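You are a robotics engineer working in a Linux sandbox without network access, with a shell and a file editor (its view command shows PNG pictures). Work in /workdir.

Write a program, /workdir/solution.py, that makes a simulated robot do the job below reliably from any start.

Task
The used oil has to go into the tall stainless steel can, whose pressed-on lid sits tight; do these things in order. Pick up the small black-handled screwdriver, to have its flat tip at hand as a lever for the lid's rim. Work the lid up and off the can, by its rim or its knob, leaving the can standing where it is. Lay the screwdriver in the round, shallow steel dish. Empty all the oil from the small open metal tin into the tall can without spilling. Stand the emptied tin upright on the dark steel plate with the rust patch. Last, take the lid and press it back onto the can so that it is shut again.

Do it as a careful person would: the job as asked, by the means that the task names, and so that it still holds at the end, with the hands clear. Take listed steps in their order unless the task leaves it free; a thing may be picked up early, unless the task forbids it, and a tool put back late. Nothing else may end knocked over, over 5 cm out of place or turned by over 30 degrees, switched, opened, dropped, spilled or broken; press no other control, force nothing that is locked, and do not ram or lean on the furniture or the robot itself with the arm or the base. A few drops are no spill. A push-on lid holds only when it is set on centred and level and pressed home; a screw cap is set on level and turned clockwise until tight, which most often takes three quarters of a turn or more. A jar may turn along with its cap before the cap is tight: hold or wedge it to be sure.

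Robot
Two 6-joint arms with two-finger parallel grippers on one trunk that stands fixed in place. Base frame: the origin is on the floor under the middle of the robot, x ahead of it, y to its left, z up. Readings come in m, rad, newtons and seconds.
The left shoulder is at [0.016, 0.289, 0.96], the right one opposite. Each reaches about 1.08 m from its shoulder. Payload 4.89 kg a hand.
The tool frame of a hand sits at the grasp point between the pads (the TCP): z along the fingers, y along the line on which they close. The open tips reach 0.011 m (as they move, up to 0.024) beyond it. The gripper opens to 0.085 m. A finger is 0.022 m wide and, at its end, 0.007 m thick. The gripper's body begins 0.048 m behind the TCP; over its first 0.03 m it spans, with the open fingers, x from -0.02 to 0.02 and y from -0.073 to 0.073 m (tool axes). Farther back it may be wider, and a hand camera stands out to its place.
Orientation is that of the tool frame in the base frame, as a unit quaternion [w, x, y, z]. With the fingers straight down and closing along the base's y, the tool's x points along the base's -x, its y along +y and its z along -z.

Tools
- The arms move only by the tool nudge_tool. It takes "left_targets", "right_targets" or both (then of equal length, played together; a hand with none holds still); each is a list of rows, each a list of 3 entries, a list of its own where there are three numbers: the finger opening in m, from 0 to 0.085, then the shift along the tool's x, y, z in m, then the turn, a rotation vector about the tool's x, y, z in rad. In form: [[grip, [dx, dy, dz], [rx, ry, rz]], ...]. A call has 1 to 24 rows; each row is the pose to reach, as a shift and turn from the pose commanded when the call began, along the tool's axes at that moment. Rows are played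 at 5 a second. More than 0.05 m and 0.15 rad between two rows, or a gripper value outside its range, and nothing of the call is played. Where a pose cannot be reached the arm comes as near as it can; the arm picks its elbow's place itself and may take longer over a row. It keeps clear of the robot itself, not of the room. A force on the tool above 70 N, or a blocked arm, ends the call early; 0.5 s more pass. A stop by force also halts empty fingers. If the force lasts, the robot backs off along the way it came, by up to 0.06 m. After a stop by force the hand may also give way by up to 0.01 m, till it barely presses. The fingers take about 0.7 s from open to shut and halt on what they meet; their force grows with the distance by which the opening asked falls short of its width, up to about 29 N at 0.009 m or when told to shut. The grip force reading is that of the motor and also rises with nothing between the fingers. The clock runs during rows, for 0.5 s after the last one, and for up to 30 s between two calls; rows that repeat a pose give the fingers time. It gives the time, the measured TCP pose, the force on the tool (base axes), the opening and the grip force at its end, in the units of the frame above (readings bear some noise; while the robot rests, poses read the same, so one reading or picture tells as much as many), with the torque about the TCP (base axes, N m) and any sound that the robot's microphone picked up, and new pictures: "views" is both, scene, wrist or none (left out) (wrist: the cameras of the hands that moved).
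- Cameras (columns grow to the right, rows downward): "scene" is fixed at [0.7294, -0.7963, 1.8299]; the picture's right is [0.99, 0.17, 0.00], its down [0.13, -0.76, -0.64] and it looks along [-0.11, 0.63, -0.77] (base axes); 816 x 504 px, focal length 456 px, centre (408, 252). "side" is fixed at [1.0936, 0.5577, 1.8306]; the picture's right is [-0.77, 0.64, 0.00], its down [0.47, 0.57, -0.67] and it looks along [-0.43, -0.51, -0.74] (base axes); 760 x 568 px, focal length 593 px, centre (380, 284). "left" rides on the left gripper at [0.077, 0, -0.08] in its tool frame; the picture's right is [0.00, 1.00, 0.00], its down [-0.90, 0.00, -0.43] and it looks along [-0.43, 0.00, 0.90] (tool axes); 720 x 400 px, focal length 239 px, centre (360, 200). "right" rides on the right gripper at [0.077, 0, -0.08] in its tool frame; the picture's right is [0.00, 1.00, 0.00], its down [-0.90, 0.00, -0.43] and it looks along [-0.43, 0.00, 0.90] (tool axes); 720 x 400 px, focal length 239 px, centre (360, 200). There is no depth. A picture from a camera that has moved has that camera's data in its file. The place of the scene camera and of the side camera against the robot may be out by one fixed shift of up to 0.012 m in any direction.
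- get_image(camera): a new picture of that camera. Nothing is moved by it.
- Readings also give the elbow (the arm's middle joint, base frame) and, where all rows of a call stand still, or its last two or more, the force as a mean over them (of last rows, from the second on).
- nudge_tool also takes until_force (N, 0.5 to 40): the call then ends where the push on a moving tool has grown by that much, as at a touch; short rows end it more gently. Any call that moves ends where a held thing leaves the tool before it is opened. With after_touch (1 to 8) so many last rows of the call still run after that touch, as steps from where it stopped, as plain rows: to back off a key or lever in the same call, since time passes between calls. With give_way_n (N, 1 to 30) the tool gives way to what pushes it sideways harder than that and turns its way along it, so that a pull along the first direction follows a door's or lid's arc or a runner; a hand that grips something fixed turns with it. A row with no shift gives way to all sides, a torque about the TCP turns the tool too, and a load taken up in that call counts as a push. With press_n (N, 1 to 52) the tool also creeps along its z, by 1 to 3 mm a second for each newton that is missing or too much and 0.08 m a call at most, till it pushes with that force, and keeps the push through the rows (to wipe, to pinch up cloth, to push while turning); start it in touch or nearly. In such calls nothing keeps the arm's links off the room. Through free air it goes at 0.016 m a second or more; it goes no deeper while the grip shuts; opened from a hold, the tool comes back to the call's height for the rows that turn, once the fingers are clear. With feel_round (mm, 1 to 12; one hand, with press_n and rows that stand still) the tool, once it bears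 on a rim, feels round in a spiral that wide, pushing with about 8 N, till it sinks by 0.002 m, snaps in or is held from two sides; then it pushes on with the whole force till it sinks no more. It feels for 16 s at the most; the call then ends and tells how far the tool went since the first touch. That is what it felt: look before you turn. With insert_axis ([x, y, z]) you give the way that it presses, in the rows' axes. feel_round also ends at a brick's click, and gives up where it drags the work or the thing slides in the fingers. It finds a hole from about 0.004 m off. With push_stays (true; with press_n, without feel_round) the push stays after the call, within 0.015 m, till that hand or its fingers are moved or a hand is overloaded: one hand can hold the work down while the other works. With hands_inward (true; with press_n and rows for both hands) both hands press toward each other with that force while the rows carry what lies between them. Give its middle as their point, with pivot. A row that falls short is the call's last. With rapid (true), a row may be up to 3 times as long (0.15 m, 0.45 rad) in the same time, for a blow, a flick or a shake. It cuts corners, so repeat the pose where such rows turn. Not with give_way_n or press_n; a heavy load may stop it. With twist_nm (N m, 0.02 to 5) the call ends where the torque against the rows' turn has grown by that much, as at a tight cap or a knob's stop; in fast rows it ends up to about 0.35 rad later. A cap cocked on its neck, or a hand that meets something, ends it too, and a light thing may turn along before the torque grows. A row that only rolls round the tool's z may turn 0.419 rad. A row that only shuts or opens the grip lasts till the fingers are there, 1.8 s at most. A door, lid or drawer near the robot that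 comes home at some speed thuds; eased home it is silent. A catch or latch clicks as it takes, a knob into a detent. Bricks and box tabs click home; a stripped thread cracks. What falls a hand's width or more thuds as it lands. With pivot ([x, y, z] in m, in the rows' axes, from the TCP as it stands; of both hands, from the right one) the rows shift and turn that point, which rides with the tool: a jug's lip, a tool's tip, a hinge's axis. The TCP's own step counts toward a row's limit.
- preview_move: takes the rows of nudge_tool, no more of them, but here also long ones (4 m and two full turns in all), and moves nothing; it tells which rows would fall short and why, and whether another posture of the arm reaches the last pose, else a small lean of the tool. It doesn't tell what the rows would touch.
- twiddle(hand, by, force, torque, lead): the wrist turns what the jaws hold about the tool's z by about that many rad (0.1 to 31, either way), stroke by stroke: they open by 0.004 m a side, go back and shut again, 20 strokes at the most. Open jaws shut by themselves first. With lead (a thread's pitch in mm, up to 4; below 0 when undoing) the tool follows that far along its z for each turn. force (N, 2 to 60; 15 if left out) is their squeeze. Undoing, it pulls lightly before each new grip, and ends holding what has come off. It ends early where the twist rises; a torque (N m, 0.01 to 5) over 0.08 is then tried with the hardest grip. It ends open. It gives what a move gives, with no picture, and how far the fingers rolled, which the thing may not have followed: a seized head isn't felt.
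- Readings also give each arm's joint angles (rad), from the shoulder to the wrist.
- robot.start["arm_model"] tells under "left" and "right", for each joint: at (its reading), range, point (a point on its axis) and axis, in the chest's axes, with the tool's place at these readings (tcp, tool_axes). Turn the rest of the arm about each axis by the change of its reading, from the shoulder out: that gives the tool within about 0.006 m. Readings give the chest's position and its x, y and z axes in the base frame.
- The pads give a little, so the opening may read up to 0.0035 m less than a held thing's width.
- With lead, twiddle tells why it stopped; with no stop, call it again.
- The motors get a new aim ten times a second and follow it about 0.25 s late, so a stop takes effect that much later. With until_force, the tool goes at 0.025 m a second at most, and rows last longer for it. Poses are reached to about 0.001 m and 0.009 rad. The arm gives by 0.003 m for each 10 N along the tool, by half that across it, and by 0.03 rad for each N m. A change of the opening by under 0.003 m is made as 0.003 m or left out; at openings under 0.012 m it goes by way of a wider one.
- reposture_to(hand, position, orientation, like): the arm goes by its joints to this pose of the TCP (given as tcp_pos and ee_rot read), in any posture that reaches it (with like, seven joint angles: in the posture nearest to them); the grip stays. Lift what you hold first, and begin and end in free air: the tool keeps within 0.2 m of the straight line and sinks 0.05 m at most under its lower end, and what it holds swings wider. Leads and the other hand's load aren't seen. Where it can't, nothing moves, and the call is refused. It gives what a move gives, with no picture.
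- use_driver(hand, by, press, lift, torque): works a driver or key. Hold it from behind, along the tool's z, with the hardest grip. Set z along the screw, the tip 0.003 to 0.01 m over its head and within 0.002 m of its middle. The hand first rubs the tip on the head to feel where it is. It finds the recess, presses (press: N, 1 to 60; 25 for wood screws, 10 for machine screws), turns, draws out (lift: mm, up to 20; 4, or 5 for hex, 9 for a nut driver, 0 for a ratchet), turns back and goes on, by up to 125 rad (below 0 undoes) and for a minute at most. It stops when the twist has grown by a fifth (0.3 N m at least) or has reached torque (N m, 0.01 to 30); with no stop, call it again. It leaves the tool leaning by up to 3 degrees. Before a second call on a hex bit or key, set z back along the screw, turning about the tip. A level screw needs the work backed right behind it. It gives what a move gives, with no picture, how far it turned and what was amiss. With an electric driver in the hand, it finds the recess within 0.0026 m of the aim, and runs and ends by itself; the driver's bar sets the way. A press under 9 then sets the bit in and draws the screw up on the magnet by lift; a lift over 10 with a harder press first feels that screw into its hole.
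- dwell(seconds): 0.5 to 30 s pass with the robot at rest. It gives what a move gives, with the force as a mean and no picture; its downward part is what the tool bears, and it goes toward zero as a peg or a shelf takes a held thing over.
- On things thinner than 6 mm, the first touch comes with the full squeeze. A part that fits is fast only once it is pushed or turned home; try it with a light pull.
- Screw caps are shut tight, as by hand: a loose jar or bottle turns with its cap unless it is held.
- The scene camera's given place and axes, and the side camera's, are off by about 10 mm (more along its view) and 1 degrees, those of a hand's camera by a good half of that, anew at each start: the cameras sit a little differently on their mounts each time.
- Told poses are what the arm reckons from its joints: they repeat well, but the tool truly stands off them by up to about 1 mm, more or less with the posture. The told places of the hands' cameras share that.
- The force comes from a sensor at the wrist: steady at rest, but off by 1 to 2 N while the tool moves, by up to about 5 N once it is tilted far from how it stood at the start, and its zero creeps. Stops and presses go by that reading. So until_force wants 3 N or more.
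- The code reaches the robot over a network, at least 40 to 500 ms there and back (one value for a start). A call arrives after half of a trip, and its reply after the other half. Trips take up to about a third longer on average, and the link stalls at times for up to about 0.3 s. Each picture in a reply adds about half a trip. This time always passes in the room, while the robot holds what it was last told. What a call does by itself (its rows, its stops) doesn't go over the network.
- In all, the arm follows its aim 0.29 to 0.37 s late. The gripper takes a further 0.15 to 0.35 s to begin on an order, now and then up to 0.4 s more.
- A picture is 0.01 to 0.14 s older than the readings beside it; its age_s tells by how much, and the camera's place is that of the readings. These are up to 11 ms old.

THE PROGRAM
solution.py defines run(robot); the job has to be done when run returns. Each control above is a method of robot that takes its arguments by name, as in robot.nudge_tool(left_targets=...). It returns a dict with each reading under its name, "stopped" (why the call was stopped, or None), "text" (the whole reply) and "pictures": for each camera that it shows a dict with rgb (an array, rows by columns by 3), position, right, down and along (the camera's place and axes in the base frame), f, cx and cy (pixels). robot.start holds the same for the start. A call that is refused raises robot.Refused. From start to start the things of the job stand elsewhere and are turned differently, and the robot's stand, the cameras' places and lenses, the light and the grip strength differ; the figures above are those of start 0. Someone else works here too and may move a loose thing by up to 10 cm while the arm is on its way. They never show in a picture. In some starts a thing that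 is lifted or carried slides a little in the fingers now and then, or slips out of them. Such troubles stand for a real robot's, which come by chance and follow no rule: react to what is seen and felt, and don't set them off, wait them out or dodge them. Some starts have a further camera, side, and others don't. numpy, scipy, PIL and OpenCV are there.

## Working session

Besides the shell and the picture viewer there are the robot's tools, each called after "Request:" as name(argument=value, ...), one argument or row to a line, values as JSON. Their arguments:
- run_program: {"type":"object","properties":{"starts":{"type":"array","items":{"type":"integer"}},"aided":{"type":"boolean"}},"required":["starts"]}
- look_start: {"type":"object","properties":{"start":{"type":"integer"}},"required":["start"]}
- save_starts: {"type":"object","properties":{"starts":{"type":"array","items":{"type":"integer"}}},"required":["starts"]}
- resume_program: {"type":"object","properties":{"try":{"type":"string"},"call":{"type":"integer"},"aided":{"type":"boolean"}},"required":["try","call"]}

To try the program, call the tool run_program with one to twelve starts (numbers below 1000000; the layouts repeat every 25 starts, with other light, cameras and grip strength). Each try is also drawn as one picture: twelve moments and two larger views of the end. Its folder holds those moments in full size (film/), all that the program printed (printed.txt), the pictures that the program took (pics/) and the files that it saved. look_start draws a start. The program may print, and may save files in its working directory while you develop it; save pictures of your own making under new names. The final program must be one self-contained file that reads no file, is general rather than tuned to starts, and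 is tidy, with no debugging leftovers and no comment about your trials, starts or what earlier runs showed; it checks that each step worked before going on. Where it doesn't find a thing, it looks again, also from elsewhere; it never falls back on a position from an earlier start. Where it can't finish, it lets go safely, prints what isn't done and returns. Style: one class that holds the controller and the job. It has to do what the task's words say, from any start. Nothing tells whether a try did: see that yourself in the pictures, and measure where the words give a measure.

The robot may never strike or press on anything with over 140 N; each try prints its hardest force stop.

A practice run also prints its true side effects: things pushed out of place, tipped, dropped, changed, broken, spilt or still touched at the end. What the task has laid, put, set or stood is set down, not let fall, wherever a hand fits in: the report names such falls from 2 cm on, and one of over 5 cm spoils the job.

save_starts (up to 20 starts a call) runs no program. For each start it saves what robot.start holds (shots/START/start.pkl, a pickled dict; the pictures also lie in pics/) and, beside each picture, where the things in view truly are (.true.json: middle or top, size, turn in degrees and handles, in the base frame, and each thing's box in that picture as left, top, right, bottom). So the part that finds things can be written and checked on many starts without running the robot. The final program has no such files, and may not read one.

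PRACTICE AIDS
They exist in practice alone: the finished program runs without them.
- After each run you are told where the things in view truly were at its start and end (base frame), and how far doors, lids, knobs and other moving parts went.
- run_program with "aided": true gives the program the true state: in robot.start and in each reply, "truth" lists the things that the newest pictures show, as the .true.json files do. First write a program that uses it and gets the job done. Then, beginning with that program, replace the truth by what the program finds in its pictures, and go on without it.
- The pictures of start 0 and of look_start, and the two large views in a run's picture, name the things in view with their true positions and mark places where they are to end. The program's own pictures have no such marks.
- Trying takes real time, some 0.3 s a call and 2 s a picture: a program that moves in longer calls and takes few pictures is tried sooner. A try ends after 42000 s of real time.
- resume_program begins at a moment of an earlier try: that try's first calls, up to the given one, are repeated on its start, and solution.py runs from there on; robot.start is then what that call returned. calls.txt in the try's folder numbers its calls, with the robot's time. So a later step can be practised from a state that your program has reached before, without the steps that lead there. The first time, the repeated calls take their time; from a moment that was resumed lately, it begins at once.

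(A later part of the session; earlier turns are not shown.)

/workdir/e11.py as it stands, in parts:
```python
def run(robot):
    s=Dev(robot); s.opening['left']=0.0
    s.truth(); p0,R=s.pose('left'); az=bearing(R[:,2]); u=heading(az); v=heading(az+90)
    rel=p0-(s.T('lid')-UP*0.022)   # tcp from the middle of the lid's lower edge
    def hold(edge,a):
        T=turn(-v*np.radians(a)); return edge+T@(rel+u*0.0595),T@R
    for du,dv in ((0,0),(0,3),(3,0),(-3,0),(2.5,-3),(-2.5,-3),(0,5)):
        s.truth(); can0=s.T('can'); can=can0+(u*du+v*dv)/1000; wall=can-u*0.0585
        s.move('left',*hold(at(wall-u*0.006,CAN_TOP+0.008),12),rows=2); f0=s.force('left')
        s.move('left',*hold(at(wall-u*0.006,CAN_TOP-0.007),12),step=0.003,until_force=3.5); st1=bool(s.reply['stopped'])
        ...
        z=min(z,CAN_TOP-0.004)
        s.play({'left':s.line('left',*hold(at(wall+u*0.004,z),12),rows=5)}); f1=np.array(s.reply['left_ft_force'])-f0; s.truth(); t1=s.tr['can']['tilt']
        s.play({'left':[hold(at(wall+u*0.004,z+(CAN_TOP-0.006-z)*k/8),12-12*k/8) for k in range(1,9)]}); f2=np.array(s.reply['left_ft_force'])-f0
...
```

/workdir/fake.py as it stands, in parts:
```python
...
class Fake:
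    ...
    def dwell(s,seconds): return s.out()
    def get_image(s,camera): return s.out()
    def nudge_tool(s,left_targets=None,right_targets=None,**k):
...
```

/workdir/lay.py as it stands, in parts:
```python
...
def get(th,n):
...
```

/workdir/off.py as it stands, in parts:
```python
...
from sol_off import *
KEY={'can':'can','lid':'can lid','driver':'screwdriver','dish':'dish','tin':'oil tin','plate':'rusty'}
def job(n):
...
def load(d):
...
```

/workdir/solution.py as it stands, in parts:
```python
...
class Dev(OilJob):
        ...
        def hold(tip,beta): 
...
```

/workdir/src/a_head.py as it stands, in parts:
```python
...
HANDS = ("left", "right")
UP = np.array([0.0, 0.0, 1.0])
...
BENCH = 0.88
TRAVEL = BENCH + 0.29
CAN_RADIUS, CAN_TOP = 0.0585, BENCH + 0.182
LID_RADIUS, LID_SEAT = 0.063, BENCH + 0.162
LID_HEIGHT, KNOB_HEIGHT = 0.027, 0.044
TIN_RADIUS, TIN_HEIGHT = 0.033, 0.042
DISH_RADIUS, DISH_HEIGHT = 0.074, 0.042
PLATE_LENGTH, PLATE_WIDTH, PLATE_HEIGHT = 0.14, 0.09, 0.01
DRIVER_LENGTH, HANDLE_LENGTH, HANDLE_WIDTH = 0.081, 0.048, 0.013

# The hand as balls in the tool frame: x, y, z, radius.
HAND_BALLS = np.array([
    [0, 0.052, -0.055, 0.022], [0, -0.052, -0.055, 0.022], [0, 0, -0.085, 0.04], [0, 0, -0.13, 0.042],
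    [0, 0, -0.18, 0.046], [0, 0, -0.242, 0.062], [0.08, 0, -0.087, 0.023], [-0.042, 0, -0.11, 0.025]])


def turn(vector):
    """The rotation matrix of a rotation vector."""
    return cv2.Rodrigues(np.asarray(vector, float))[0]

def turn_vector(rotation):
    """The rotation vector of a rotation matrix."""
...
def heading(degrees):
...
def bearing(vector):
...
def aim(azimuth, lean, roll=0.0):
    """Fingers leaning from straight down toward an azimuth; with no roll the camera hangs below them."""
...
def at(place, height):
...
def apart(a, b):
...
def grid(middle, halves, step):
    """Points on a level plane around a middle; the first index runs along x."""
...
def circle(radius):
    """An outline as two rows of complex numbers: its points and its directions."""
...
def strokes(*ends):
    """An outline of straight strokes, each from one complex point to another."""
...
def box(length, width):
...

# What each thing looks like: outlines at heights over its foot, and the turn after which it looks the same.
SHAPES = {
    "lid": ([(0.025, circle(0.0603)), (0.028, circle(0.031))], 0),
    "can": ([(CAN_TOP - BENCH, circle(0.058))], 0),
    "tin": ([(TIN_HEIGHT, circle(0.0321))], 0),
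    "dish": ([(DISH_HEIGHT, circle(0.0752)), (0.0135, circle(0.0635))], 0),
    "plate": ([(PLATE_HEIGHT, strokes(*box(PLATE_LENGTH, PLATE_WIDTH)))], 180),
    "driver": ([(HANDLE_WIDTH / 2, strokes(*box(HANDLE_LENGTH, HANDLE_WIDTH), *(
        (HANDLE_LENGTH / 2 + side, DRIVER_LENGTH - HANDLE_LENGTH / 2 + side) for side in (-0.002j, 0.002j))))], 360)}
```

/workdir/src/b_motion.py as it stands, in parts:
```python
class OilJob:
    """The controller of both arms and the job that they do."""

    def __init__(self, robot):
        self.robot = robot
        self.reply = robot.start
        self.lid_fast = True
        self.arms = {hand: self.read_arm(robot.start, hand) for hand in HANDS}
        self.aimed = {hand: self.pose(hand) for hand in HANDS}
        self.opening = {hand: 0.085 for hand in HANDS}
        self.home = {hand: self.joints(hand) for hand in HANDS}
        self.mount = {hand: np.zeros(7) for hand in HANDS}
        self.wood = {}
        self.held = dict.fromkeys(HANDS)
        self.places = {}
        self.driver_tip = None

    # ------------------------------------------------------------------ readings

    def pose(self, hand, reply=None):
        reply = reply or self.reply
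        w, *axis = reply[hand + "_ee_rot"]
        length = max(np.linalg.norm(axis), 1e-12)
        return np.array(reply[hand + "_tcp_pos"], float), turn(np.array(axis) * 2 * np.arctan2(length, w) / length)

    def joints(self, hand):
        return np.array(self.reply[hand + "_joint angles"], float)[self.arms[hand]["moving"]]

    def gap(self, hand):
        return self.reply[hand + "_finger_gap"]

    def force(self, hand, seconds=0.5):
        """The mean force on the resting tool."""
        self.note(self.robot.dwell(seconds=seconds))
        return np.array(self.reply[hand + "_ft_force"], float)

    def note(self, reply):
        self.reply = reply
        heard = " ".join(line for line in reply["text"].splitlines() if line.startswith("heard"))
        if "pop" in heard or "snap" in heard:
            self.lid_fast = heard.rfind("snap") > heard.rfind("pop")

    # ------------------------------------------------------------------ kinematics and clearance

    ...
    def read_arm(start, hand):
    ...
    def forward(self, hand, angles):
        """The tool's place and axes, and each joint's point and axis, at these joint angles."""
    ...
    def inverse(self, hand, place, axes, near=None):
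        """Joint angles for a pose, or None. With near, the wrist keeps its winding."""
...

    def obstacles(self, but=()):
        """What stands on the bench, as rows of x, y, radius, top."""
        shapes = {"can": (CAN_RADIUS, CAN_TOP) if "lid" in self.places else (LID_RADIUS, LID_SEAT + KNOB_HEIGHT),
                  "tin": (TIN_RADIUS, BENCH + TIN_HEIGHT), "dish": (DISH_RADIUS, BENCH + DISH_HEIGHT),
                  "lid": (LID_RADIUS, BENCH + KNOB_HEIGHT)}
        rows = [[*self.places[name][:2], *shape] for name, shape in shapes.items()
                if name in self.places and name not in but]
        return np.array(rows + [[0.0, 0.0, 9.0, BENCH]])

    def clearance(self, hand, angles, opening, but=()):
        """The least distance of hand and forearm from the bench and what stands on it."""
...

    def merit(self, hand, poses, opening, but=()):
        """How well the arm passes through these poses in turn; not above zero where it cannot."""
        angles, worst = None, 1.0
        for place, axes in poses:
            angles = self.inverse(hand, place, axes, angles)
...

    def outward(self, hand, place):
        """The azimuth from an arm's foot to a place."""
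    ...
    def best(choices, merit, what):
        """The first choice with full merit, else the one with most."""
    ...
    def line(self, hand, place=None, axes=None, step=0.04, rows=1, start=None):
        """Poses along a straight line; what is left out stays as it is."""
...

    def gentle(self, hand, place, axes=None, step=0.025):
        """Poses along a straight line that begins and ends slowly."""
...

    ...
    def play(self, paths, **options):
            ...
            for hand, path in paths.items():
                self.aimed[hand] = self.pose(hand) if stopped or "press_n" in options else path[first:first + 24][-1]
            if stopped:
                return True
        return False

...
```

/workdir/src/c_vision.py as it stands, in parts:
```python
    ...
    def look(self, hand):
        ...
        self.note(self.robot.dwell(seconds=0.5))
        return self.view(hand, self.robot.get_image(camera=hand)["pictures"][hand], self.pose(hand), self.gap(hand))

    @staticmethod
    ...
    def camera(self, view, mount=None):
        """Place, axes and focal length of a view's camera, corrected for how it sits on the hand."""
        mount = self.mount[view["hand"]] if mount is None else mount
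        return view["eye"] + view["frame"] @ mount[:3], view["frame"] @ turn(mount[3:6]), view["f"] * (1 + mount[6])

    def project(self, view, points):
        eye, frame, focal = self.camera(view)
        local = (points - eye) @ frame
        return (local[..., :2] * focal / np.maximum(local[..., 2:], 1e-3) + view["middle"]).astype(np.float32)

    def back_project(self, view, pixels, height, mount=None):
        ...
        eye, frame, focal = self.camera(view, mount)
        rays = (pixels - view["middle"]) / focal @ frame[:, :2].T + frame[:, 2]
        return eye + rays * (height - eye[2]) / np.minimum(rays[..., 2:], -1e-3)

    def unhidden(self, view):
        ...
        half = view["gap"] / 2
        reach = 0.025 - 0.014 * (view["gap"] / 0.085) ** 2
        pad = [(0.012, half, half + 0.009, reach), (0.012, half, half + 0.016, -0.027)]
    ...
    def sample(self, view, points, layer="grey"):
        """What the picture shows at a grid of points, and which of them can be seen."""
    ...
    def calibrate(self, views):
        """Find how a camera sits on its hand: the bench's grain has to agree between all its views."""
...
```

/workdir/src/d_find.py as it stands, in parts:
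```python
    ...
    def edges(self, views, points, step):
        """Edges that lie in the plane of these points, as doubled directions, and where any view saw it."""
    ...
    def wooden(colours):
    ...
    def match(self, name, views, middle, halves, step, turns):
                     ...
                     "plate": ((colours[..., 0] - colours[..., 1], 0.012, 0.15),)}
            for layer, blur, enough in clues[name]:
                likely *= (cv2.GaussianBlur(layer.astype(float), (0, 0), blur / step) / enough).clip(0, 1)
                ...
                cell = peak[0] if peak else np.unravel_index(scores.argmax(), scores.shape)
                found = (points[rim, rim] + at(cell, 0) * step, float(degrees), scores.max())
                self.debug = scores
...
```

View /workdir/v/a.png

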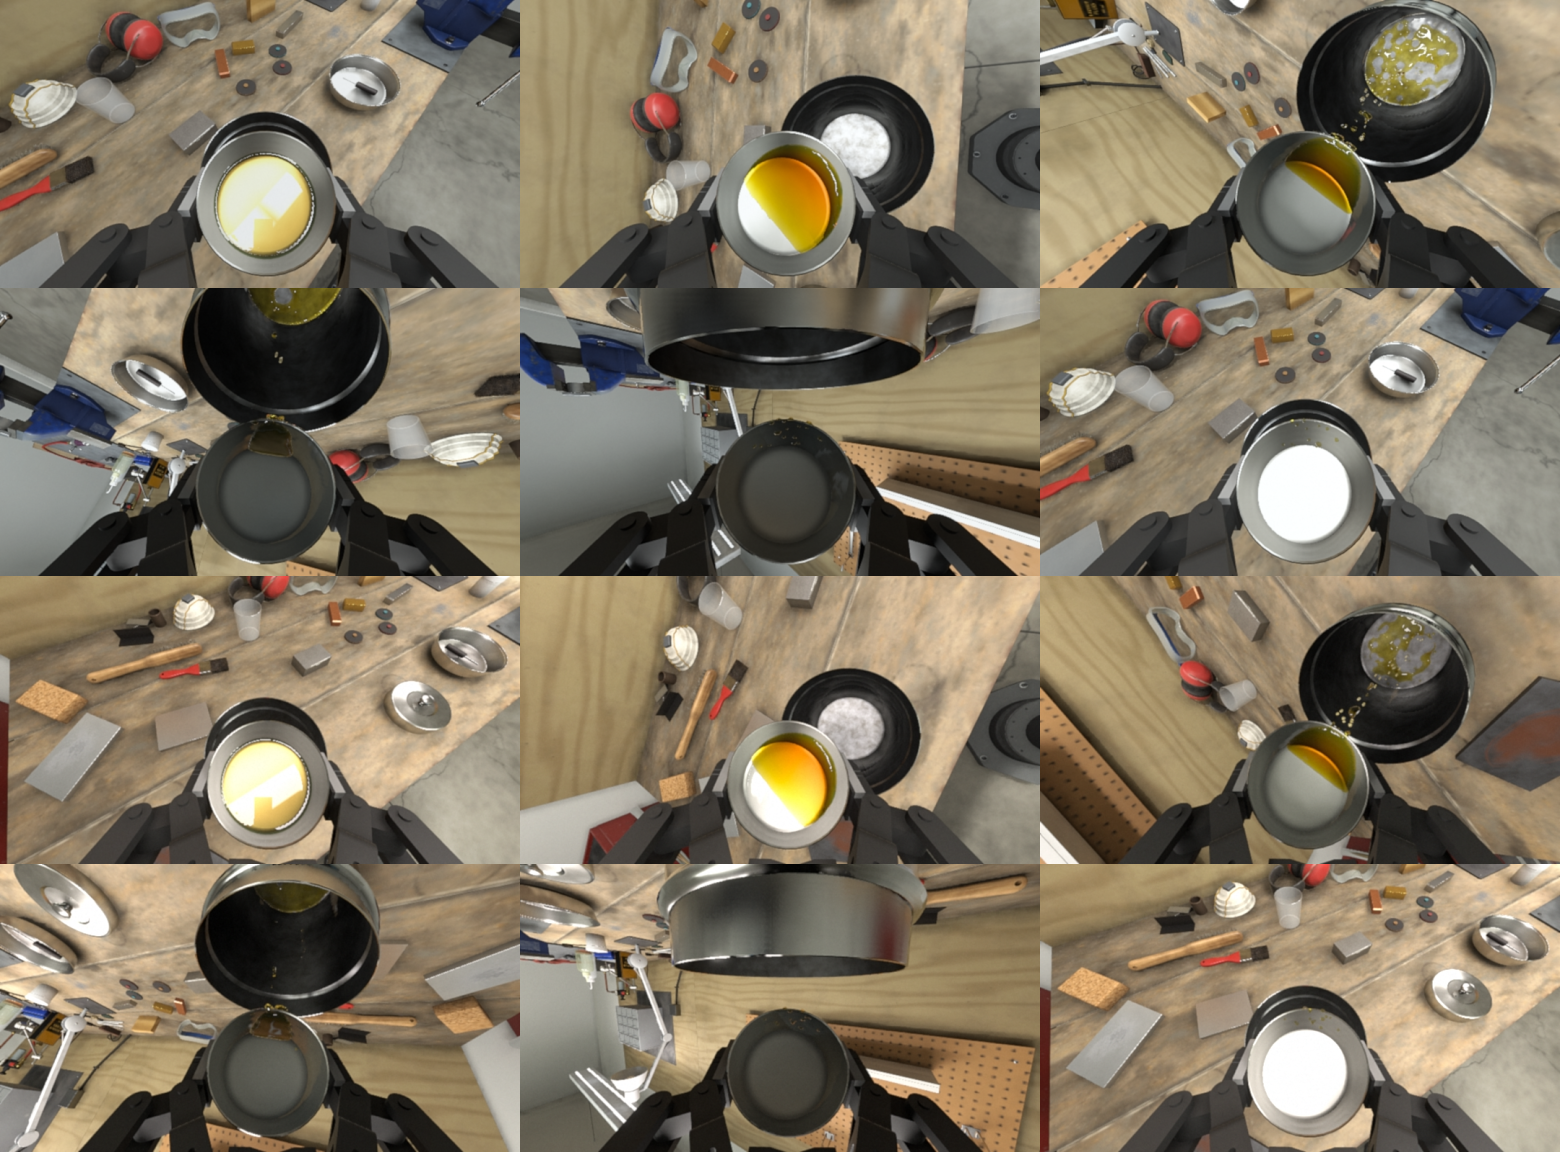

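```bash
cd /workdir && python3 - <<'E'
s=open('src/b_motion.py').read()
a=s.index('    def __init__'); b=s.index('    # ------------------------------------------------------------------ kinematics')
s=s[:a]+'''    def __init__(self, robot):
        self.robot = robot
        self.reply = robot.start
        self.arms = {hand: self.read_arm(robot.start, hand) for hand in HANDS}
        self.home = {hand: self.joints(hand) for hand in HANDS}
        self.aimed = {hand: self.pose(hand) for hand in HANDS}
        self.opening = dict.fromkeys(HANDS, WIDE_OPEN)
        self.held = dict.fromkeys(HANDS)
        self.grasp_axes = {}
        self.mount = {hand: np.zeros(6) for hand in HANDS}
        self.wood = {}
        self.views = []
        self.bare = None
        self.places = {}
        self.turns = {}
        self.lid_fast = True
        self.driver_tip = None
        self.sense = -1

    # ------------------------------------------------------------------ readings

    def pose(self, hand):
        w, *axis = self.reply[hand + "_ee_rot"]
        length = max(np.linalg.norm(axis), 1e-12)
        return (np.array(self.reply[hand + "_tcp_pos"], float),
                turn(np.array(axis) * 2 * np.arctan2(length, w) / length))

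    def joints(self, hand):
        return np.array(self.reply[hand + "_joint angles"], float)[self.arms[hand]["moving"]]

    def gap(self, hand):
        return self.reply[hand + "_finger_gap"]

    def lift_force(self, hand):
        """The mean upward force on the resting tool."""
        self.note(self.robot.dwell(seconds=0.5))
        return self.reply[hand + "_ft_force"][2]

    def note(self, reply):
        """Take in a reply: its readings, the lid's sounds, and whether a hand has lost its load."""
        self.reply = {**self.reply, **reply}
        heard = " ".join(line for line in reply["text"].splitlines() if line.startswith("heard"))
        if "pop" in heard or "snap" in heard:
            self.lid_fast = heard.rfind("snap") > heard.rfind("pop")
        for hand, name in self.held.items():
            told = "left the tool" in (reply["stopped"] or "") and hand + " hand" in reply["stopped"]
            if name and (told or self.gap(hand) < 0.5 * GRIP_WIDTH[name]):
                self.held[hand] = None
                self.aimed = {each: self.pose(each) for each in HANDS}
                place = self.aimed[hand][0]
                on_can = name == "lid" and apart(place, self.places["can"]) < 0.04
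                self.places[name] = at(place, LID_SEAT if on_can else BENCH)
                raise RuntimeError(f"the {name} slipped out of the {hand} hand")

'''+s[b:]
a=s.index('    def obstacles'); b=s.index('    def clearance')
s=s[:a]+'''    def obstacles(self, but=()):
        """What stands on the bench, and last the bench itself, as rows of x, y, radius, top."""
        rows = [[*place[:2], SIZES[name][0], place[2] + SIZES[name][1]] for name, place in self.places.items()
                if name not in but and name not in self.held.values() and SIZES[name][1] > 0.02]
        return np.array(rows + [[0.0, 0.0, 9.0, BENCH]])

'''+s[b:]
s=s.replace('''    def merit(self, hand, poses, opening, but=()):
        """How well the arm passes through these poses in turn; not above zero where it cannot."""
        angles, worst = None, 1.0
''','''    def merit(self, hand, poses, opening, but=(), angles=None):
        """How well the arm passes through these poses in turn; not above zero where it cannot."""
        worst = 1.0
''')
a=s.index('    def gentle')
s=s[:a]+'''    def gentle(self, hand, place, axes=None, start=None):
        """Poses along a straight line that begins and ends slowly."""
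        fine = self.line(hand, place, axes, 0.001, start=start)
        shares = np.linspace(0, 1, len(fine) // 20 + 4)[1:]
        return [fine[int(round((len(fine) - 1) * share ** 2 * (3 - 2 * share)))] for share in shares]

    def across(self, hand, start, goal, begin, end):
        """Poses along a straight line, turning as the joints do from begin to end, so the wrist winds its open way."""
        path, pose = [], start
        for share in np.arange(1, 61) / 60:
            further = goal if share == 1 else (start[0] + (goal[0] - start[0]) * share,
                                               self.forward(hand, begin + (end - begin) * share)[1])
            if (share == 1 or np.linalg.norm(further[0] - pose[0]) > 0.034
                    or np.linalg.norm(turn_vector(further[1] @ pose[1].T)) > 0.09):
                path += self.line(hand, *further, step=0.048, start=pose)
                pose = further
        return path

    def route(self, hand, place, axes):
        """Poses up, across and down to a pose: over the can's height, or as high as the arm reaches."""
        place0, axes0 = self.aimed[hand]
        begin, end = self.joints(hand), self.inverse(hand, place, axes)
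        if end is None:
            raise RuntimeError(f"the {hand} hand cannot reach {place.round(2)}")

        def legs(height):
            first, last = (at(place0, max(place0[2], height)), axes0), (at(place, max(place[2], height)), axes)
            return first, self.across(hand, first, last, begin, end), last

        if self.held[hand] in ("tin", "lid"):
            first, _, last = legs(TRAVEL - 0.02)
            return (self.gentle(hand, *first) + self.gentle(hand, *last, start=first)
                    + self.gentle(hand, place, start=last))
        for height in TRAVEL - np.array([0, 0.04, 0.08, 0.12, 0]):
            first, middle, last = legs(height)
            if self.merit(hand, [first] + middle[::3] + [last], self.opening[hand], angles=begin) > 0:
                break
        return ((self.line(hand, *first) if first[0][2] > place0[2] + 1e-3 else []) + middle
                + (self.line(hand, place, start=last) if last[0][2] > place[2] + 1e-3 else []))

    def play(self, paths, **options):
        """Run the hands' poses together; tells whether a touch that was asked for ended them early."""
        count = max(map(len, paths.values()))
        paths = {hand: path + path[-1:] * (count - len(path)) for hand, path in paths.items()}
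        for first in range(0, count, 24):
            targets = {}
            for hand, path in paths.items():
                place0, axes0 = self.aimed[hand]
                targets[hand + "_targets"] = [
                    [self.opening[hand], (axes0.T @ (place - place0)).tolist(), turn_vector(axes0.T @ axes).tolist()]
                    for place, axes in path[first:first + 24]]
            self.note(self.robot.nudge_tool(**targets, **options))
            stopped = self.reply["stopped"]
            for hand, path in paths.items():
                self.aimed[hand] = self.pose(hand) if stopped or "press_n" in options else path[first:first + 24][-1]
            if stopped and not options:
                raise RuntimeError(stopped)
            if stopped:
                return True
        for hand in paths:
            if np.linalg.norm(self.aimed[hand][0] - self.pose(hand)[0]) > 0.025:
                self.aimed[hand] = self.pose(hand)
                raise RuntimeError(f"the {hand} hand did not get where it was sent")
        return False

    def move(self, hand, place=None, axes=None, step=0.04, rows=1, **options):
        return self.play({hand: self.line(hand, place, axes, step, rows)}, **options)

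    def shift(self, hand, by, **options):
        return self.move(hand, self.aimed[hand][0] + by, **options)

    def go(self, hand, place, axes):
        self.play({hand: self.route(hand, place, axes)})

    def grip(self, hand, opening):
        self.opening[hand] = opening
        self.move(hand, rows=2)

    def rest(self, hand):
        """Take a hand out of the way, in front of the bench and off to its own side."""
        place = self.aimed[hand][0]
        if "can" in self.places and place[2] < CAN_TOP and apart(place, self.places["can"]) < 0.13:
            self.shift(hand, heading(bearing(place - self.places["can"])) * 0.025, step=0.01)
        place = at(self.arms[hand]["points"][0] + [0.42, 0, 0], TRAVEL + 0.05)
        self.go(hand, place, aim(0, 20))
'''
open('src/b_motion.py','w').write(s)

s=open('src/a_head.py').read()
a=s.index('CAN_RADIUS, CAN_TOP'); b=s.index('# The hand as balls')
s=s[:a]+'''CAN_RADIUS, CAN_TOP = 0.0585, BENCH + 0.182
LID_RADIUS, LID_SEAT = 0.063, BENCH + 0.162
LID_HEIGHT, KNOB_HEIGHT = 0.027, 0.044
TIN_RADIUS, TIN_HEIGHT, TIN_GRASP = 0.033, 0.042, 0.024
DISH_RADIUS, DISH_HEIGHT, DISH_FLOOR = 0.075, 0.042, 0.0135
PLATE_LENGTH, PLATE_WIDTH, PLATE_HEIGHT = 0.14, 0.09, 0.01
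DRIVER_LENGTH, HANDLE_LENGTH, HANDLE_WIDTH = 0.081, 0.048, 0.013
SIZES = {"can": (CAN_RADIUS, CAN_TOP - BENCH), "lid": (LID_RADIUS, KNOB_HEIGHT), "tin": (TIN_RADIUS, TIN_HEIGHT),
         "dish": (DISH_RADIUS, DISH_HEIGHT), "plate": (0.083, PLATE_HEIGHT), "screwdriver": (0.057, HANDLE_WIDTH)}
GRIP_WIDTH = {"screwdriver": HANDLE_WIDTH, "lid": 0.0225, "tin": 2 * TIN_RADIUS}
WIDE_OPEN = 0.085

# The left hand's poses for the survey (the right one keeps beside it): x, y, z, lean, roll.
SURVEY = ((0.58, 0.42, 1.20, 35, 0), (0.72, 0.30, 1.22, 0, 0), (0.70, 0.14, 1.22, 0, 90),
          (0.62, 0.16, 1.22, 15, 145), (0.50, 0.40, 1.20, 45, 145))

'''+s[b:]
s=s.replace('"driver"','"screwdriver"').replace('(0.0135, circle','(DISH_FLOOR, circle').replace('circle(0.0752)','circle(DISH_RADIUS)')
s=s.replace('''[(0.025, circle(0.0603)), (0.028, circle(0.031))]''','''[(0.025, circle(0.0603)), (0.028, circle(0.031)), (0.041, circle(0.0105))]''')
open('src/a_head.py','w').write(s)

s=open('src/c_vision.py').read()
s=s.replace('''        return self.view(hand, self.robot.get_image(camera=hand)["pictures"][hand], self.pose(hand), self.gap(hand))
''','''        self.aimed[hand] = self.pose(hand)
        self.note(self.robot.get_image(camera=hand))
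        return self.view(hand, self.reply["pictures"][hand], self.pose(hand), self.gap(hand))
''')
s=s.replace('''"""Place, axes and focal length of a view's camera''','''"""Place and axes of a view's camera''').replace(''', view["frame"] @ turn(mount[3:6]), view["f"] * (1 + mount[6])''',''', view["frame"] @ turn(mount[3:])''')
s=s.replace('eye, frame, focal =','eye, frame =').replace('* focal /','* view["f"] /').replace('/ focal @','/ view["f"] @')
s=s.replace('/ 0.085) ** 2','/ WIDE_OPEN) ** 2')
open('src/c_vision.py','w').write(s)
s=open('src/d_find.py').read().replace('"driver"','"screwdriver"')
s=s.replace('''            for layer, blur, enough in clues[name]:''','''            for layer, blur, enough in clues[name][:2 if middle[2] == BENCH else 1]:''')
s=s.replace("found = (points[rim, rim] + at(cell, 0) * step,","found = (at(points[rim, rim, :2] + np.multiply(cell, step), middle[2]),")
s+='''
    def survey(self):
        """Look over the bench with the free hands, and find all that is not known."""
        hands = [hand for hand in HANDS if self.held[hand] not in ("tin", "lid")]
        further = 0.03 * np.sin(len(self.views))
        views = []
        for x, y, z, lean, roll in SURVEY:
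            goals = {"left": ([x + further, y, z], roll), "right": ([x + further, y - 0.6, z], -roll)}
            self.play({hand: self.route(hand, np.array(goals[hand][0]), aim(0, lean, goals[hand][1]))
                       for hand in hands})
            views += [self.look(hand) for hand in hands]
        self.views += views
        for hand in hands:
            if hand not in self.wood:
                self.calibrate([view for view in self.views if view["hand"] == hand])
        for name in SHAPES:
            if name not in self.places:
                feet = (LID_SEAT, BENCH)[:1 if self.lid_fast else 2] if name == "lid" else (BENCH,)
                self.record(name, *max((self.locate(name, views, np.array([0.74, 0.0, foot]), (0.24, 0.68))
                                        for foot in feet), key=lambda found: found[2])[:2])
        points = grid([0.76, 0.0, BENCH + 0.004], (0.3, 0.7), 0.004)
        colours, seen = self.colours(views, points)
        bare = seen & self.wooden(cv2.GaussianBlur(colours, (0, 0), 1)) & (self.edges(views, points, 0.004)[0].real < 0.1)
        self.bare = points, cv2.distanceTransform(np.pad(bare, 1).astype(np.uint8), cv2.DIST_L2, 5)[1:-1, 1:-1] * 0.004

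    def record(self, name, place, degrees):
        self.places[name], self.turns[name] = place, degrees
        if name == "lid" and place[2] == LID_SEAT and (self.lid_fast or "can" not in self.places):
            self.places["can"] = at(place, BENCH)

    def find(self, name, hand, ways):
        """Look at a thing from close by, and from elsewhere if it is not there; ways gives the hand's axes for a place."""
        if name not in self.places:
            self.survey()
        near = 0.25 if self.held[hand] == "tin" else 0.2
        for _ in range(3):
            known = self.places[name]
            top = known + UP * SHAPES[name][0][0][0]
            for distance, aside in ((near, (0, 0)), (0.33, (0, 0)), (0.3, (-0.05, 0.08)), (0.3, (0.05, -0.08))):
                poses = [(top + at(aside, 0) - axes @ (CAMERA + SIGHT * far), axes)
                         for far in (distance, distance + 0.06) for axes in ways(known)]
                self.go(hand, *self.best(poses, lambda pose: self.merit(hand, [pose], self.opening[hand]),
                                         "look at the " + name))
                place, degrees, score = self.locate(name, [self.look(hand)], known, 0.13)
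                if score > SHAPES[name][2]:
                    break
            else:
                del self.places[name]
                raise RuntimeError(f"the {name} is not to be seen")
            self.record(name, place, degrees)
            if apart(known, place) < 0.02 and distance == near:
                break
        return self.places[name]

    def free_spots(self, name):
        """Places on bare wood with room for a thing, the roomiest and nearest first."""
        points, room = self.bare
        for other, place in self.places.items():
            if other not in self.held.values():
                room = np.minimum(room, np.linalg.norm(points[..., :2] - place[:2], axis=2) - SIZES[other][0]
                                  - (0.04 if other in ("can", "tin") else 0))
        room, points = room[::5, ::5].ravel() - SIZES[name][0], points[::5, ::5].reshape(-1, 3)
        cost = 0.3 * points[:, 0] + 0.05 * np.abs(points[:, 1] - self.places[name][1]) - np.minimum(room, 0.04)
        return [at(points[i], BENCH) for i in np.argsort(cost) if room[i] > 0.005][:40]

    def oil_left(self):
        """The share of the held tin's mouth that shows oil."""
        view = self.look("left")
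        place, axes = view["tool"]
        upright = axes @ self.grasp_axes["left"].T
        disc = grid(UP * (TIN_HEIGHT - TIN_GRASP), TIN_RADIUS, 0.001)
        colours = np.log(self.sample(view, disc @ upright.T + place, "rgb")[0] + 10) - self.wood["left"]
        inside = np.linalg.norm(disc[..., :2], axis=2) < 0.85 * TIN_RADIUS
        return (colours[..., 1] - colours[..., 2] > 0.4)[inside].mean()
'''
open('src/d_find.py','w').write(s)
s=open('src/a_head.py').read()
s=s.replace('''# The left hand's poses''','''# A hand's camera in the tool frame, and a line of sight from it that passes clear of the fingers.
CAMERA, SIGHT = np.array([0.077, 0.0, -0.08]), np.array([-0.225, 0.0, 0.974])

# The left hand's poses''')
a=s.index('# What each thing looks like')
s=s[:a]+'''# What each thing looks like: outlines at heights over its foot, the turn after which it looks the same again,
# and the score from which it counts as seen.
SHAPES = {
    "lid": ([(0.025, circle(0.0603)), (0.028, circle(0.031)), (0.041, circle(0.0105))], 0, 0.2),
    "can": ([(CAN_TOP - BENCH, circle(0.058))], 0, 0.3),
    "tin": ([(TIN_HEIGHT, circle(0.0321))], 0, 0.3),
    "dish": ([(DISH_HEIGHT, circle(DISH_RADIUS)), (DISH_FLOOR, circle(0.0635))], 0, 0.25),
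    "plate": ([(PLATE_HEIGHT, strokes(*box(PLATE_LENGTH, PLATE_WIDTH)))], 180, 0.2),
    "screwdriver": ([(HANDLE_WIDTH / 2, strokes(*box(HANDLE_LENGTH, HANDLE_WIDTH), *(
        (HANDLE_LENGTH / 2 + side, DRIVER_LENGTH - HANDLE_LENGTH / 2 + side) for side in (-0.002j, 0.002j))))],
        360, 0.35)}


'''
open('src/a_head.py','w').write(s)
E
cat > src/e_job.py <<'E'

    # ------------------------------------------------------------------ taking and putting down

    def leaning(self, hand, lean, roll=0, swings=(0, 20, -20, 40, -40, 60, -60, 90, -90)):
        """A function that gives the hand's axes for work at a place, pointing away from the arm's foot or nearly."""
        return lambda place: [aim(self.outward(hand, place) + swing, lean, roll) for swing in swings]

    def tin_ways(self, lean, senses):
        """The same with the camera on top, where the wrist has to keep to one side of its stop."""
        return self.leaning("left", lean, 180, [sense * swing for swing in (20, 30, 45, 60, 80) for sense in senses])

    def hold_at(self, name, foot, axes):
        """The TCP's place with a thing in the hand whose foot is at the given place."""
        if name == "lid":
            return foot + UP * (KNOB_HEIGHT - 0.001) - axes[:, 2] * 0.012
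        if name == "tin":
            return foot + UP * TIN_GRASP
        return foot + UP * HANDLE_WIDTH / 2 - axes[:, 2] * 0.0185

    def approach_merit(self, hand, name, foot, axes, opening):
        place = self.hold_at(name, foot, axes)
        but = (name, "can") if foot[2] == LID_SEAT else (name,)
        return self.merit(hand, [(place + UP * 0.08, axes), (place, axes)], opening, but)

    def take(self, hand, name, foot, axes, opening, above):
        """Come down on a thing and shut the fingers on it; gives the upward force on the empty hand."""
        place = self.hold_at(name, foot, axes)
        self.opening[hand] = opening
        path = self.line(hand, place + UP * above, axes)
        if len(path) > 8 or self.merit(hand, path, opening, (name,), self.joints(hand)) <= 0.2:
            path = self.route(hand, place + UP * above, axes)
        self.play({hand: path})
        if self.move(hand, place, step=0.01, until_force=7) and self.pose(hand)[0][2] > place[2] + 0.003:
            self.shift(hand, UP * 0.02, step=0.01)
            raise RuntimeError(f"the fingers met something on the way to the {name}")
        empty = self.lift_force(hand)
        self.grip(hand, 0.0)
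        if abs(self.gap(hand) - GRIP_WIDTH[name]) > 0.004:
            self.grip(hand, opening)
            raise RuntimeError(f"the fingers missed the {name}")
        self.held[hand], self.grasp_axes[hand] = name, axes
        return empty

    def let_go(self, hand, foot):
        name, self.held[hand] = self.held[hand], None
        self.places[name] = foot
        self.grip(hand, min(WIDE_OPEN, GRIP_WIDTH[name] + (0.017 if name == "screwdriver" else 0.03)))
        self.shift(hand, UP * 0.055, step=0.015)

    def set_down(self, hand, foot, axes):
        """Lower the held thing till it bears at the expected height, and let it go."""
        name = self.held[hand]
        place = self.hold_at(name, foot, axes)
        self.go(hand, place + UP * 0.05, axes)
        if not self.move(hand, place + UP * 0.016, step=0.01, until_force=7):
            for _ in range(3):
                touched = self.move(hand, place - UP * 0.012, step=0.003, until_force=4)
                if self.pose(hand)[0][2] < place[2] + 0.003:
                    break
                self.shift(hand, UP * 0.002)
            if touched and self.pose(hand)[0][2] < place[2] + 0.012:
                return self.let_go(hand, foot)
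        self.move(hand, place + UP * 0.05, step=0.01)
        raise RuntimeError(f"the {name} did not come to rest where it should")

    def put_aside(self, hand):
        """Set what a hand holds on a free spot of the bench."""
        name = self.held[hand]
        ways = {"lid": self.leaning(hand, 45, swings=(0, 25, -25)), "tin": self.tin_ways(50, [self.sense]),
                "screwdriver": self.leaning(hand, 0)}[name]
        foot, axes = self.best([(foot, axes) for foot in self.free_spots(name) for axes in ways(foot)],
                               lambda choice: self.approach_merit(hand, name, *choice, GRIP_WIDTH[name] + 0.02),
                               f"put the {name} down")
        try:
            self.set_down(hand, foot, axes)
        finally:
            points, room = self.bare
            room[np.linalg.norm(points[..., :2] - foot[:2], axis=2) < 0.04 * bool(self.held[hand])] = 0

    # ------------------------------------------------------------------ the job

    def take_driver(self):
        if self.held["right"]:
            return
        name = "screwdriver"
        if name not in self.places:
            self.survey()

        def ways(place):
            shaft = self.turns[name]
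            choices = [turn(heading(shaft) * np.radians(lean)) @ aim(shaft + flip, 0)
                       for lean in (0, 8, -8, 14, -14) for flip in (0, 180)]
            return [self.best(choices, lambda axes: self.approach_merit("right", name, place, axes, 0.028) + 0.3,
                              "take the screwdriver")]

        self.opening["right"] = 0.06
        handle = self.find(name, "right", lambda place: ways(place) + self.leaning("right", 15)(place))
        shaft = heading(self.turns[name])
        axes = ways(handle + shaft * 0.0085)[0]
        self.take("right", name, handle + shaft * 0.0085, axes, 0.028, 0.03)
        tip = handle + shaft * (DRIVER_LENGTH - HANDLE_LENGTH / 2) + UP * HANDLE_WIDTH / 2
        self.driver_tip = axes.T @ (tip - self.aimed["right"][0])
        self.shift("right", UP * 0.05, step=0.015)

    def lever_pose(self, tip, azimuth, rise):
        """The right hand's pose with the blade at a point, aimed along an azimuth and rising by some degrees."""
        axes = turn(heading(azimuth + 90) * np.radians(rise)) @ aim(azimuth - 90, 65, 90 * np.sign(self.driver_tip[0]))
        return tip - axes @ self.driver_tip, axes

    def blade(self):
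        place, axes = self.pose("right")
        return place + axes @ self.driver_tip

    def pry_lid(self):
        """Steady the can in the left hand's open fingers and lever the rim up from the other side."""
        def fork(azimuth, back=0.0):
            return at(self.places["can"] + heading(azimuth) * (0.051 + back), LID_SEAT - 0.01), aim(azimuth - 180, 62)

        def lever(azimuth, radius, height, rise=-5):
            return self.lever_pose(at(self.places["can"] - heading(azimuth) * radius, height), azimuth, rise)

        def merit(azimuth):
            poses = [lever(azimuth, 0.15, TRAVEL), lever(azimuth, 0.06, LID_SEAT), lever(azimuth, 0.06, LID_SEAT, 19)]
            return min(self.merit("right", poses, HANDLE_WIDTH, ("can", "lid")),
                       self.merit("left", [fork(azimuth, 0.04), fork(azimuth)], WIDE_OPEN, ("can", "lid")))

        if "lid" not in self.places:
            self.survey()
        azimuth = self.best((120, 110, 130, 100, 140, 90), merit, "lever the lid")
        toward = heading(azimuth)
        self.opening["left"] = WIDE_OPEN
        self.go("right", *lever(azimuth, 0.15, TRAVEL - 0.02))
        self.find("lid", "left", lambda place: [aim(azimuth - 180, 25)] + self.leaning("left", 25)(place))
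        self.go("left", *fork(azimuth, 0.04))
        self.move("right", *lever(azimuth, 0.05, LID_SEAT + LID_HEIGHT + 0.025))
        if not self.shift("right", -UP * 0.04, step=0.004, until_force=4):
            raise RuntimeError("the blade did not find the lid")
        rim = self.blade()[2] - LID_HEIGHT - 0.0025
        self.play({"right": [lever(azimuth, radius, rim + height) for radius, height in
                             ((0.05, 0.037), (0.08, 0.037), (0.08, -0.0055), (0.07, -0.0055))],
                   "left": self.line("left", *fork(azimuth, 0.008), rows=3)})
        for squeeze in (0.007, 0.008, 0.009, 0.011):
            self.lever_once(azimuth, rim, squeeze)
            if not self.lid_fast:
                break
        self.play({"right": self.line("right", self.aimed["right"][0] - toward * 0.05, rows=2),
                   "left": self.line("left", self.aimed["left"][0] + toward * 0.04, rows=2)})
        if self.lid_fast:
            raise RuntimeError("the lid is still fast")

    def lever_once(self, azimuth, rim, squeeze):
        """Pinch the can between fingers and blade, lever till the lid pops, and raise it off its catch."""
        toward, low = heading(azimuth), self.aimed["left"][0][2]
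        if not self.play({hand: self.line(hand, self.aimed[hand][0] + toward * 0.022 * sign, step=0.003)
                          for hand, sign in (("right", 1), ("left", -1))}, until_force=4):
            raise RuntimeError("the hands did not find the can's wall")
        tip = at(self.blade(), rim)
        self.move("right", *self.lever_pose(tip, azimuth, -5), rows=3)
        tip = tip + toward * squeeze
        self.play({"right": self.line("right", *self.lever_pose(tip, azimuth, -5), rows=4),
                   "left": self.line("left", at(self.aimed["left"][0] - toward * squeeze, low - 0.002), rows=4)})
        for rise in range(-1, 20, 4):
            self.move("right", *self.lever_pose(tip, azimuth, rise), rows=2)
            if not self.lid_fast:
                break
        right, left = self.pose("right")[0], self.pose("left")[0]
        self.play({"right": self.line("right", at(right, self.aimed["right"][0][2]), rows=6),
                   "left": self.line("left", at(left, low + 0.0035), rows=6)})
        if not self.lid_fast:
            self.play({hand: self.line(hand, self.aimed[hand][0] + UP * 0.005, rows=3) for hand in HANDS})
        place, axes = self.aimed["right"]
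        paths = {"right": self.line("right", *self.lever_pose(at(place + axes @ self.driver_tip, rim - 0.0055),
                                                              azimuth, -5), rows=5),
                 "left": self.line("left", at(left, low), rows=5)}
        self.play({hand: paths[hand] + [(paths[hand][-1][0] + toward * 0.007 * sign, paths[hand][-1][1])]
                   for hand, sign in (("right", -1), ("left", 1))})

    def take_lid(self):
        """Take the lid by its knob and lift it a little; tells whether it came alone."""
        self.opening["left"] = WIDE_OPEN
        foot = self.find("lid", "left", self.leaning("left", 25))
        axes = self.best(self.leaning("left", 45)(foot),
                         lambda axes: self.approach_merit("left", "lid", foot, axes, 0.05), "take the lid")
        empty = self.take("left", "lid", foot, axes, 0.05, 0.035)
        self.shift("left", UP * 0.007, rows=3)
        if foot[2] == LID_SEAT and empty - self.lift_force("left") > 3.2:
            self.shift("left", -UP * 0.007, rows=4)
            self.let_go("left", foot)
            self.lid_fast = True
            return False
        self.shift("left", UP * 0.04, step=0.01)
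        return True

    def open_can(self):
        if not self.held["left"]:
            if self.lid_fast:
                self.take_driver()
                self.pry_lid()
            self.rest("right")
            if not self.take_lid():
                raise RuntimeError("the lid is still fast")
        self.put_aside("left")
        self.rest("left")

    def lay_driver(self):
        name = "screwdriver"
        self.take_driver()
        ways = self.leaning("right", 0)
        floor = self.find("dish", "right", self.leaning("right", 15)) + UP * DISH_FLOOR
        axes = self.best(ways(floor), lambda axes: self.approach_merit("right", name, floor, axes, 0.03) + 0.3,
                         "reach into the dish")
        foot = floor - axes[:, 0] * np.sign(self.driver_tip[0]) * 0.008
        self.set_down("right", foot, axes)
        self.grip("right", 0.06)
        if apart(self.find(name, "right", self.leaning("right", 15)), floor) > 0.06:
            raise RuntimeError("the screwdriver is not in the dish")
        self.rest("right")

    def pour_path(self, level, sense):
        """Poses that roll the tin over from a level grasp, keeping its lip above the middle of the can."""
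        azimuth, tin_axis = bearing(level[:, 2]), level.T @ UP
        path = []
        for lean, roll in ([(lean, 0) for lean in np.linspace(50, 35, 5)] + [(35, roll) for roll in range(3, 181, 3)]
                           + [(lean, 180) for lean in np.linspace(38, 72, 12)]):
            axes = aim(azimuth, lean, 180 - sense * roll)
            mouth = axes @ tin_axis
            downhill = mouth * mouth[2] - UP + heading(azimuth) * 1e-6
            lip = mouth * (TIN_HEIGHT - TIN_GRASP) + downhill / np.linalg.norm(downhill) * TIN_RADIUS
            path.append((at(self.places["can"], CAN_TOP + 0.022 + TIN_HEIGHT * max(mouth[2], 0)) - lip, axes))
        return path

    def plan_pour(self, sense):
        paths = [self.pour_path(level, sense) for level in self.tin_ways(50, [sense])(self.places["can"])]
        merits = [self.merit("left", path[::8] + path[-1:], 2 * TIN_RADIUS, ("tin",)) for path in paths]
        return paths[int(np.argmax(merits))], max(merits)

    def take_tin(self):
        if self.held["left"]:
            return
        self.opening["left"] = WIDE_OPEN
        pours = {sense: self.plan_pour(sense)[1] for sense in (-1, 1)}
        senses = [sense for sense in sorted(pours, key=pours.get, reverse=True) if pours[sense] > 0]
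        foot = self.find("tin", "left", self.tin_ways(20, senses))
        self.sense, axes = self.best(
            [(sense, axes) for sense in senses for axes in self.tin_ways(50, [sense])(foot)],
            lambda choice: self.approach_merit("left", "tin", foot, choice[1], WIDE_OPEN) + 0.2, "take the tin")
        self.take("left", "tin", foot, axes, WIDE_OPEN, 0.055)

    def pour_oil(self):
        self.take_tin()
        self.find("can", "left", self.tin_ways(50, [self.sense]))
        path, merit = self.plan_pour(self.sense)
        if merit <= 0:
            raise RuntimeError("there is no safe way to pour")
        self.go("left", *path[0])
        self.play({"left": path[1:25]})
        for seconds in (4, 10, 20):
            self.play({"left": path[25:]})
            self.note(self.robot.dwell(seconds=seconds))
            self.play({"left": path[:23:-2]})
            oil = self.oil_left()
            if oil < 0.03:
                break
        self.play({"left": path[22::-2]})
        if oil >= 0.03:
            raise RuntimeError("there is still oil in the tin")

    def stand_tin(self):
        self.take_tin()
        ways = self.tin_ways(50, [self.sense])
        top = self.find("plate", "left", ways) + UP * PLATE_HEIGHT
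        self.set_down("left", top, self.best(
            ways(top), lambda axes: self.approach_merit("left", "tin", top, axes, WIDE_OPEN), "reach the plate"))
        if apart(self.find("tin", "left", self.tin_ways(20, [self.sense])), top) > 0.025:
            raise RuntimeError("the tin does not stand on the plate")

    def shut_can(self):
        if self.held["left"]:
            self.put_aside("left")
        if self.places.get("lid", UP)[2] != LID_SEAT:
            self.find("can", "left", self.leaning("left", 25))
        if not self.take_lid():
            return
        seat = at(self.places["can"], LID_SEAT)
        axes = self.best(self.leaning("left", 45)(seat),
                         lambda axes: self.approach_merit("left", "lid", seat, axes, 0.05), "put the lid on")
        place = self.hold_at("lid", seat, axes)
        self.go("left", place + UP * 0.034, axes)
        free = self.lift_force("left")
        self.move("left", place - UP * 0.004, step=0.003, until_force=4)
        if self.pose("left")[0][2] > place[2] + 0.006:
            self.move("left", rows=2, press_n=7, feel_round=9, insert_axis=(self.aimed["left"][1].T @ -UP).tolist())
        if abs(self.pose("left")[0][2] - place[2]) < 0.008:
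            for _ in range(12):
                if self.lid_fast or self.reply["left_ft_force"][2] - free > 48:
                    break
                self.shift("left", -UP * 0.003, rows=2)
            self.move("left", self.pose("left")[0] + UP * 0.001, rows=3)
        if not self.lid_fast:
            self.move("left", at(self.aimed["left"][0], place[2] + 0.045), step=0.008)
            raise RuntimeError("the lid did not go home")
        self.let_go("left", seat)

    def clear_hands(self, finally_):
        """Take the hands back; with finally_, after setting down what they hold."""
        for hand in HANDS:
            try:
                if self.held[hand] and finally_:
                    self.put_aside(hand)
                if self.held[hand] not in ("tin", "lid"):
                    self.rest(hand)
            except (RuntimeError, self.robot.Refused) as trouble:
                print(f"The {hand} hand is not clear: {trouble}.")

    def work(self):
        steps = [(self.take_driver, "picking up the screwdriver"), (self.open_can, "taking the lid off"),
                 (self.lay_driver, "laying the screwdriver in the dish"), (self.pour_oil, "pouring the oil"),
                 (self.stand_tin, "standing the tin on the plate"), (self.shut_can, "shutting the can")]
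        failures = 0
        while steps and failures < 5:
            try:
                steps[0][0]()
                steps, failures = steps[1:], 0
            except (RuntimeError, self.robot.Refused) as trouble:
                print(f"Trouble with {steps[0][1]}: {trouble}.")
                failures += 1
                self.clear_hands(False)
        self.clear_hands(True)
        print("Not done: " + ", ".join(what for _, what in steps) + "." if steps else "The job is done.")


def run(robot):
    OilJob(robot).work()
E
cat > dev1.py <<'E'
import pickle
np.set_printoptions(precision=4,suppress=True,linewidth=200)
class Dev(OilJob):
    dump=[]; tr={}; log=open('log.txt','w')
    def say(s,*a): print(s.reply['time_s'],*a,file=s.log,flush=True)
    def note(s,r):
        t=r.get('truth')
        if isinstance(t,dict): t=t.get('things',t)
        for x in t or []:
            n=x['name']
            k='lid' if 'can lid' in n else 'can' if 'rag can' in n else 'screwdriver' if 'screwdriver' in n else 'dish' if 'dish' in n else 'tin' if 'oil tin' in n else 'plate' if 'rusty' in n else None
            if k: s.tr[k]=x
        h=[l for l in r['text'].split('\n') if l.startswith('heard')]
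        if h: s.say('   ',h)
        if r['stopped'] and 'changed by as much' not in r['stopped']: s.say('    STOP',r['stopped'][:150])
        OilJob.note(s,r)
    def look(s,h):
        v=OilJob.look(s,h); pic=dict(s.reply['pictures'][h]); pic['rgb']=cv2.imencode('.png',pic['rgb'])[1]
        s.dump.append(dict(hand=h,pic=pic,pose=s.pose(h),gap=s.gap(h),truth=dict(s.tr),tag=None)); return v
    def locate(s,name,views,middle,halves):
        p,a,sc=OilJob.locate(s,name,views,middle,halves); e=''
        if len(views)==1: s.dump[-1]['tag']=(name,middle,dict(s.places),dict(s.held))
        if name in s.tr:
            c=np.array(s.tr[name]['centre']); y=s.tr[name]['yaw']
            if name=='screwdriver': c=c-heading(y)*0.0165
            e='err %s %s'%(((p-c)[:2]*1000).round(1),round((a-y+180)%360-180) if name=='screwdriver' else '')
        s.say('see',len(s.dump)-1,name,p.round(4),a,'score %.2f'%sc,e); return p,a,sc
    def oil_left(s):
        o=OilJob.oil_left(s); s.say('oil',round(o,3)); return o
    def take(s,hand,name,*a):
        f=OilJob.take(s,hand,name,*a); s.say('took',name,s.pose(hand)[0],s.gap(hand),'F0',f); return f
    def lift_force(s,h):
        f=OilJob.lift_force(s,h); s.say('    Fz',h,f); return f
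    def let_go(s,hand,foot):
        s.say('let go',s.held[hand],foot,'dz',round(1000*(s.pose(hand)[0]-s.hold_at(s.held[hand],foot,s.pose(hand)[1]))[2],1),np.round(s.reply[hand+'_ft_force'],1)); OilJob.let_go(s,hand,foot)
    def lever_once(s,az,rim,sq):
        s.say('lever',az,round(rim,4),sq); OilJob.lever_once(s,az,rim,sq)
def run(robot):
    s=Dev(robot)
    try: s.work()
    finally: pickle.dump(s.dump,open('views.pkl','wb')); pickle.dump((s.mount,s.wood),open('mount.pkl','wb'))
E
cat > mk.sh <<'E'
#!/bin/bash
cd /workdir; cat src/*.py $@ > solution.py; python3 -m py_compile solution.py
E
chmod +x mk.sh; ./mk.sh dev1.py; sed -i "s/'driver':'screwdriver'/'screwdriver':'screwdriver'/" off.py; sed -i "s/'driver'/'screwdriver'/g" t.py; rm runs/*/mount.pkl; python3 t.py | cut -c1-230
```

```text
 0 lid (-0.4  1.8) 0.34/0.26 dish (-1.2  0.2) 0.56/0.12 tin (-0.4  1.5) 0.60/0.19 plate (-1.1  1.1   0) 0.46/0.16 screwdriver ( 0.4  0.8   0) 0.50/0.29 13
 1 lid (-0.2  0.6) 0.32/0.18 dish ( 0.8 -0.2) 0.53/0.17 tin (-0.5  1.3) 0.62/0.25 plate (-0.1  0.1   0) 0.34/0.06 screwdriver ( 1.4  0.6   0) 0.59/0.24 13
 3 lid ( 0.5  0.2) 0.38/0.18 dish (-1.3 -0.3) 0.53/0.12 tin ( 0.5  0.7) 0.59/0.20 plate ( 0.6  0.3   0) 0.40/0.21 screwdriver (-0.2  0.3  -1) 0.54/0.15 13
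 4 lid (-0.6 -1.6) 0.41/0.26 dish (-0.3 -1.0) 0.52/0.13 tin (-0.2 -1.6) 0.66/0.29 plate (-0.2 -2.1   0) 0.38/0.10 screwdriver (-0.6 -1.3   0) 0.47/0.34 12
 5 lid ( 0.5 -0.2) 0.43/0.21 dish ( 0.5 -0.2) 0.59/0.10 tin (-0.5  0.2) 0.65/0.18 plate (-1.0 -1.4   0) 0.43/0.15 screwdriver (-0.2 -0.4   0) 0.65/0.30 13
 8 lid ( 0.6  1.0) 0.37/0.29 dish (-0.9 -0.2) 0.55/0.13 tin ( 0.8  0.3) 0.67/0.30 plate (-1.3 -2.2   0) 0.40/0.18 screwdriver (-0.6 -0.9   0) 0.46/0.19 13
11 lid (-0.1 -0.4) 0.34/0.22 dish ( 1.1 -2.3) 0.53/0.12 tin ( 0.7 -1.1) 0.58/0.26 plate (-0.5 -2.3   0) 0.53/0.20 screwdriver ( 1.2 -1.2  -1) 0.61/0.12 14
14 lid ( 1.5 -0.4) 0.25/0.19 dish ( 1.7  0.9) 0.51/0.12 tin ( 0.9  1.0) 0.64/0.16 plate (-0.4 -1.5   0) 0.42/0.15 screwdriver ( 1.1  1.7  -1) 0.42/0.22 13
17 lid (-0.6 -2.3) 0.30/0.20 dish (-0.3 -0.2) 0.56/0.16 tin (-0.6 -1.9) 0.72/0.18 plate (-0.4 -1.5   0) 0.41/0.12 screwdriver (-0.5 -0.6   1) 0.59/0.19 14
19 lid (-0.3  1.6) 0.34/0.23 dish (-0.2  0.4) 0.46/0.14 tin ( 0.4  1.3) 0.64/0.25 plate (-0.9 -2.0   0) 0.49/0.20 screwdriver ( 0.3  0.5   0) 0.56/0.19 12
22 lid ( 0.9  0.4) 0.32/0.24 dish ( 0.4  1.2) 0.55/0.10 tin ( 0.9  1.1) 0.66/0.20 plate (-1.4  0.8   0) 0.32/0.14 screwdriver (-0.3  0.6   0) 0.59/0.26 11
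```

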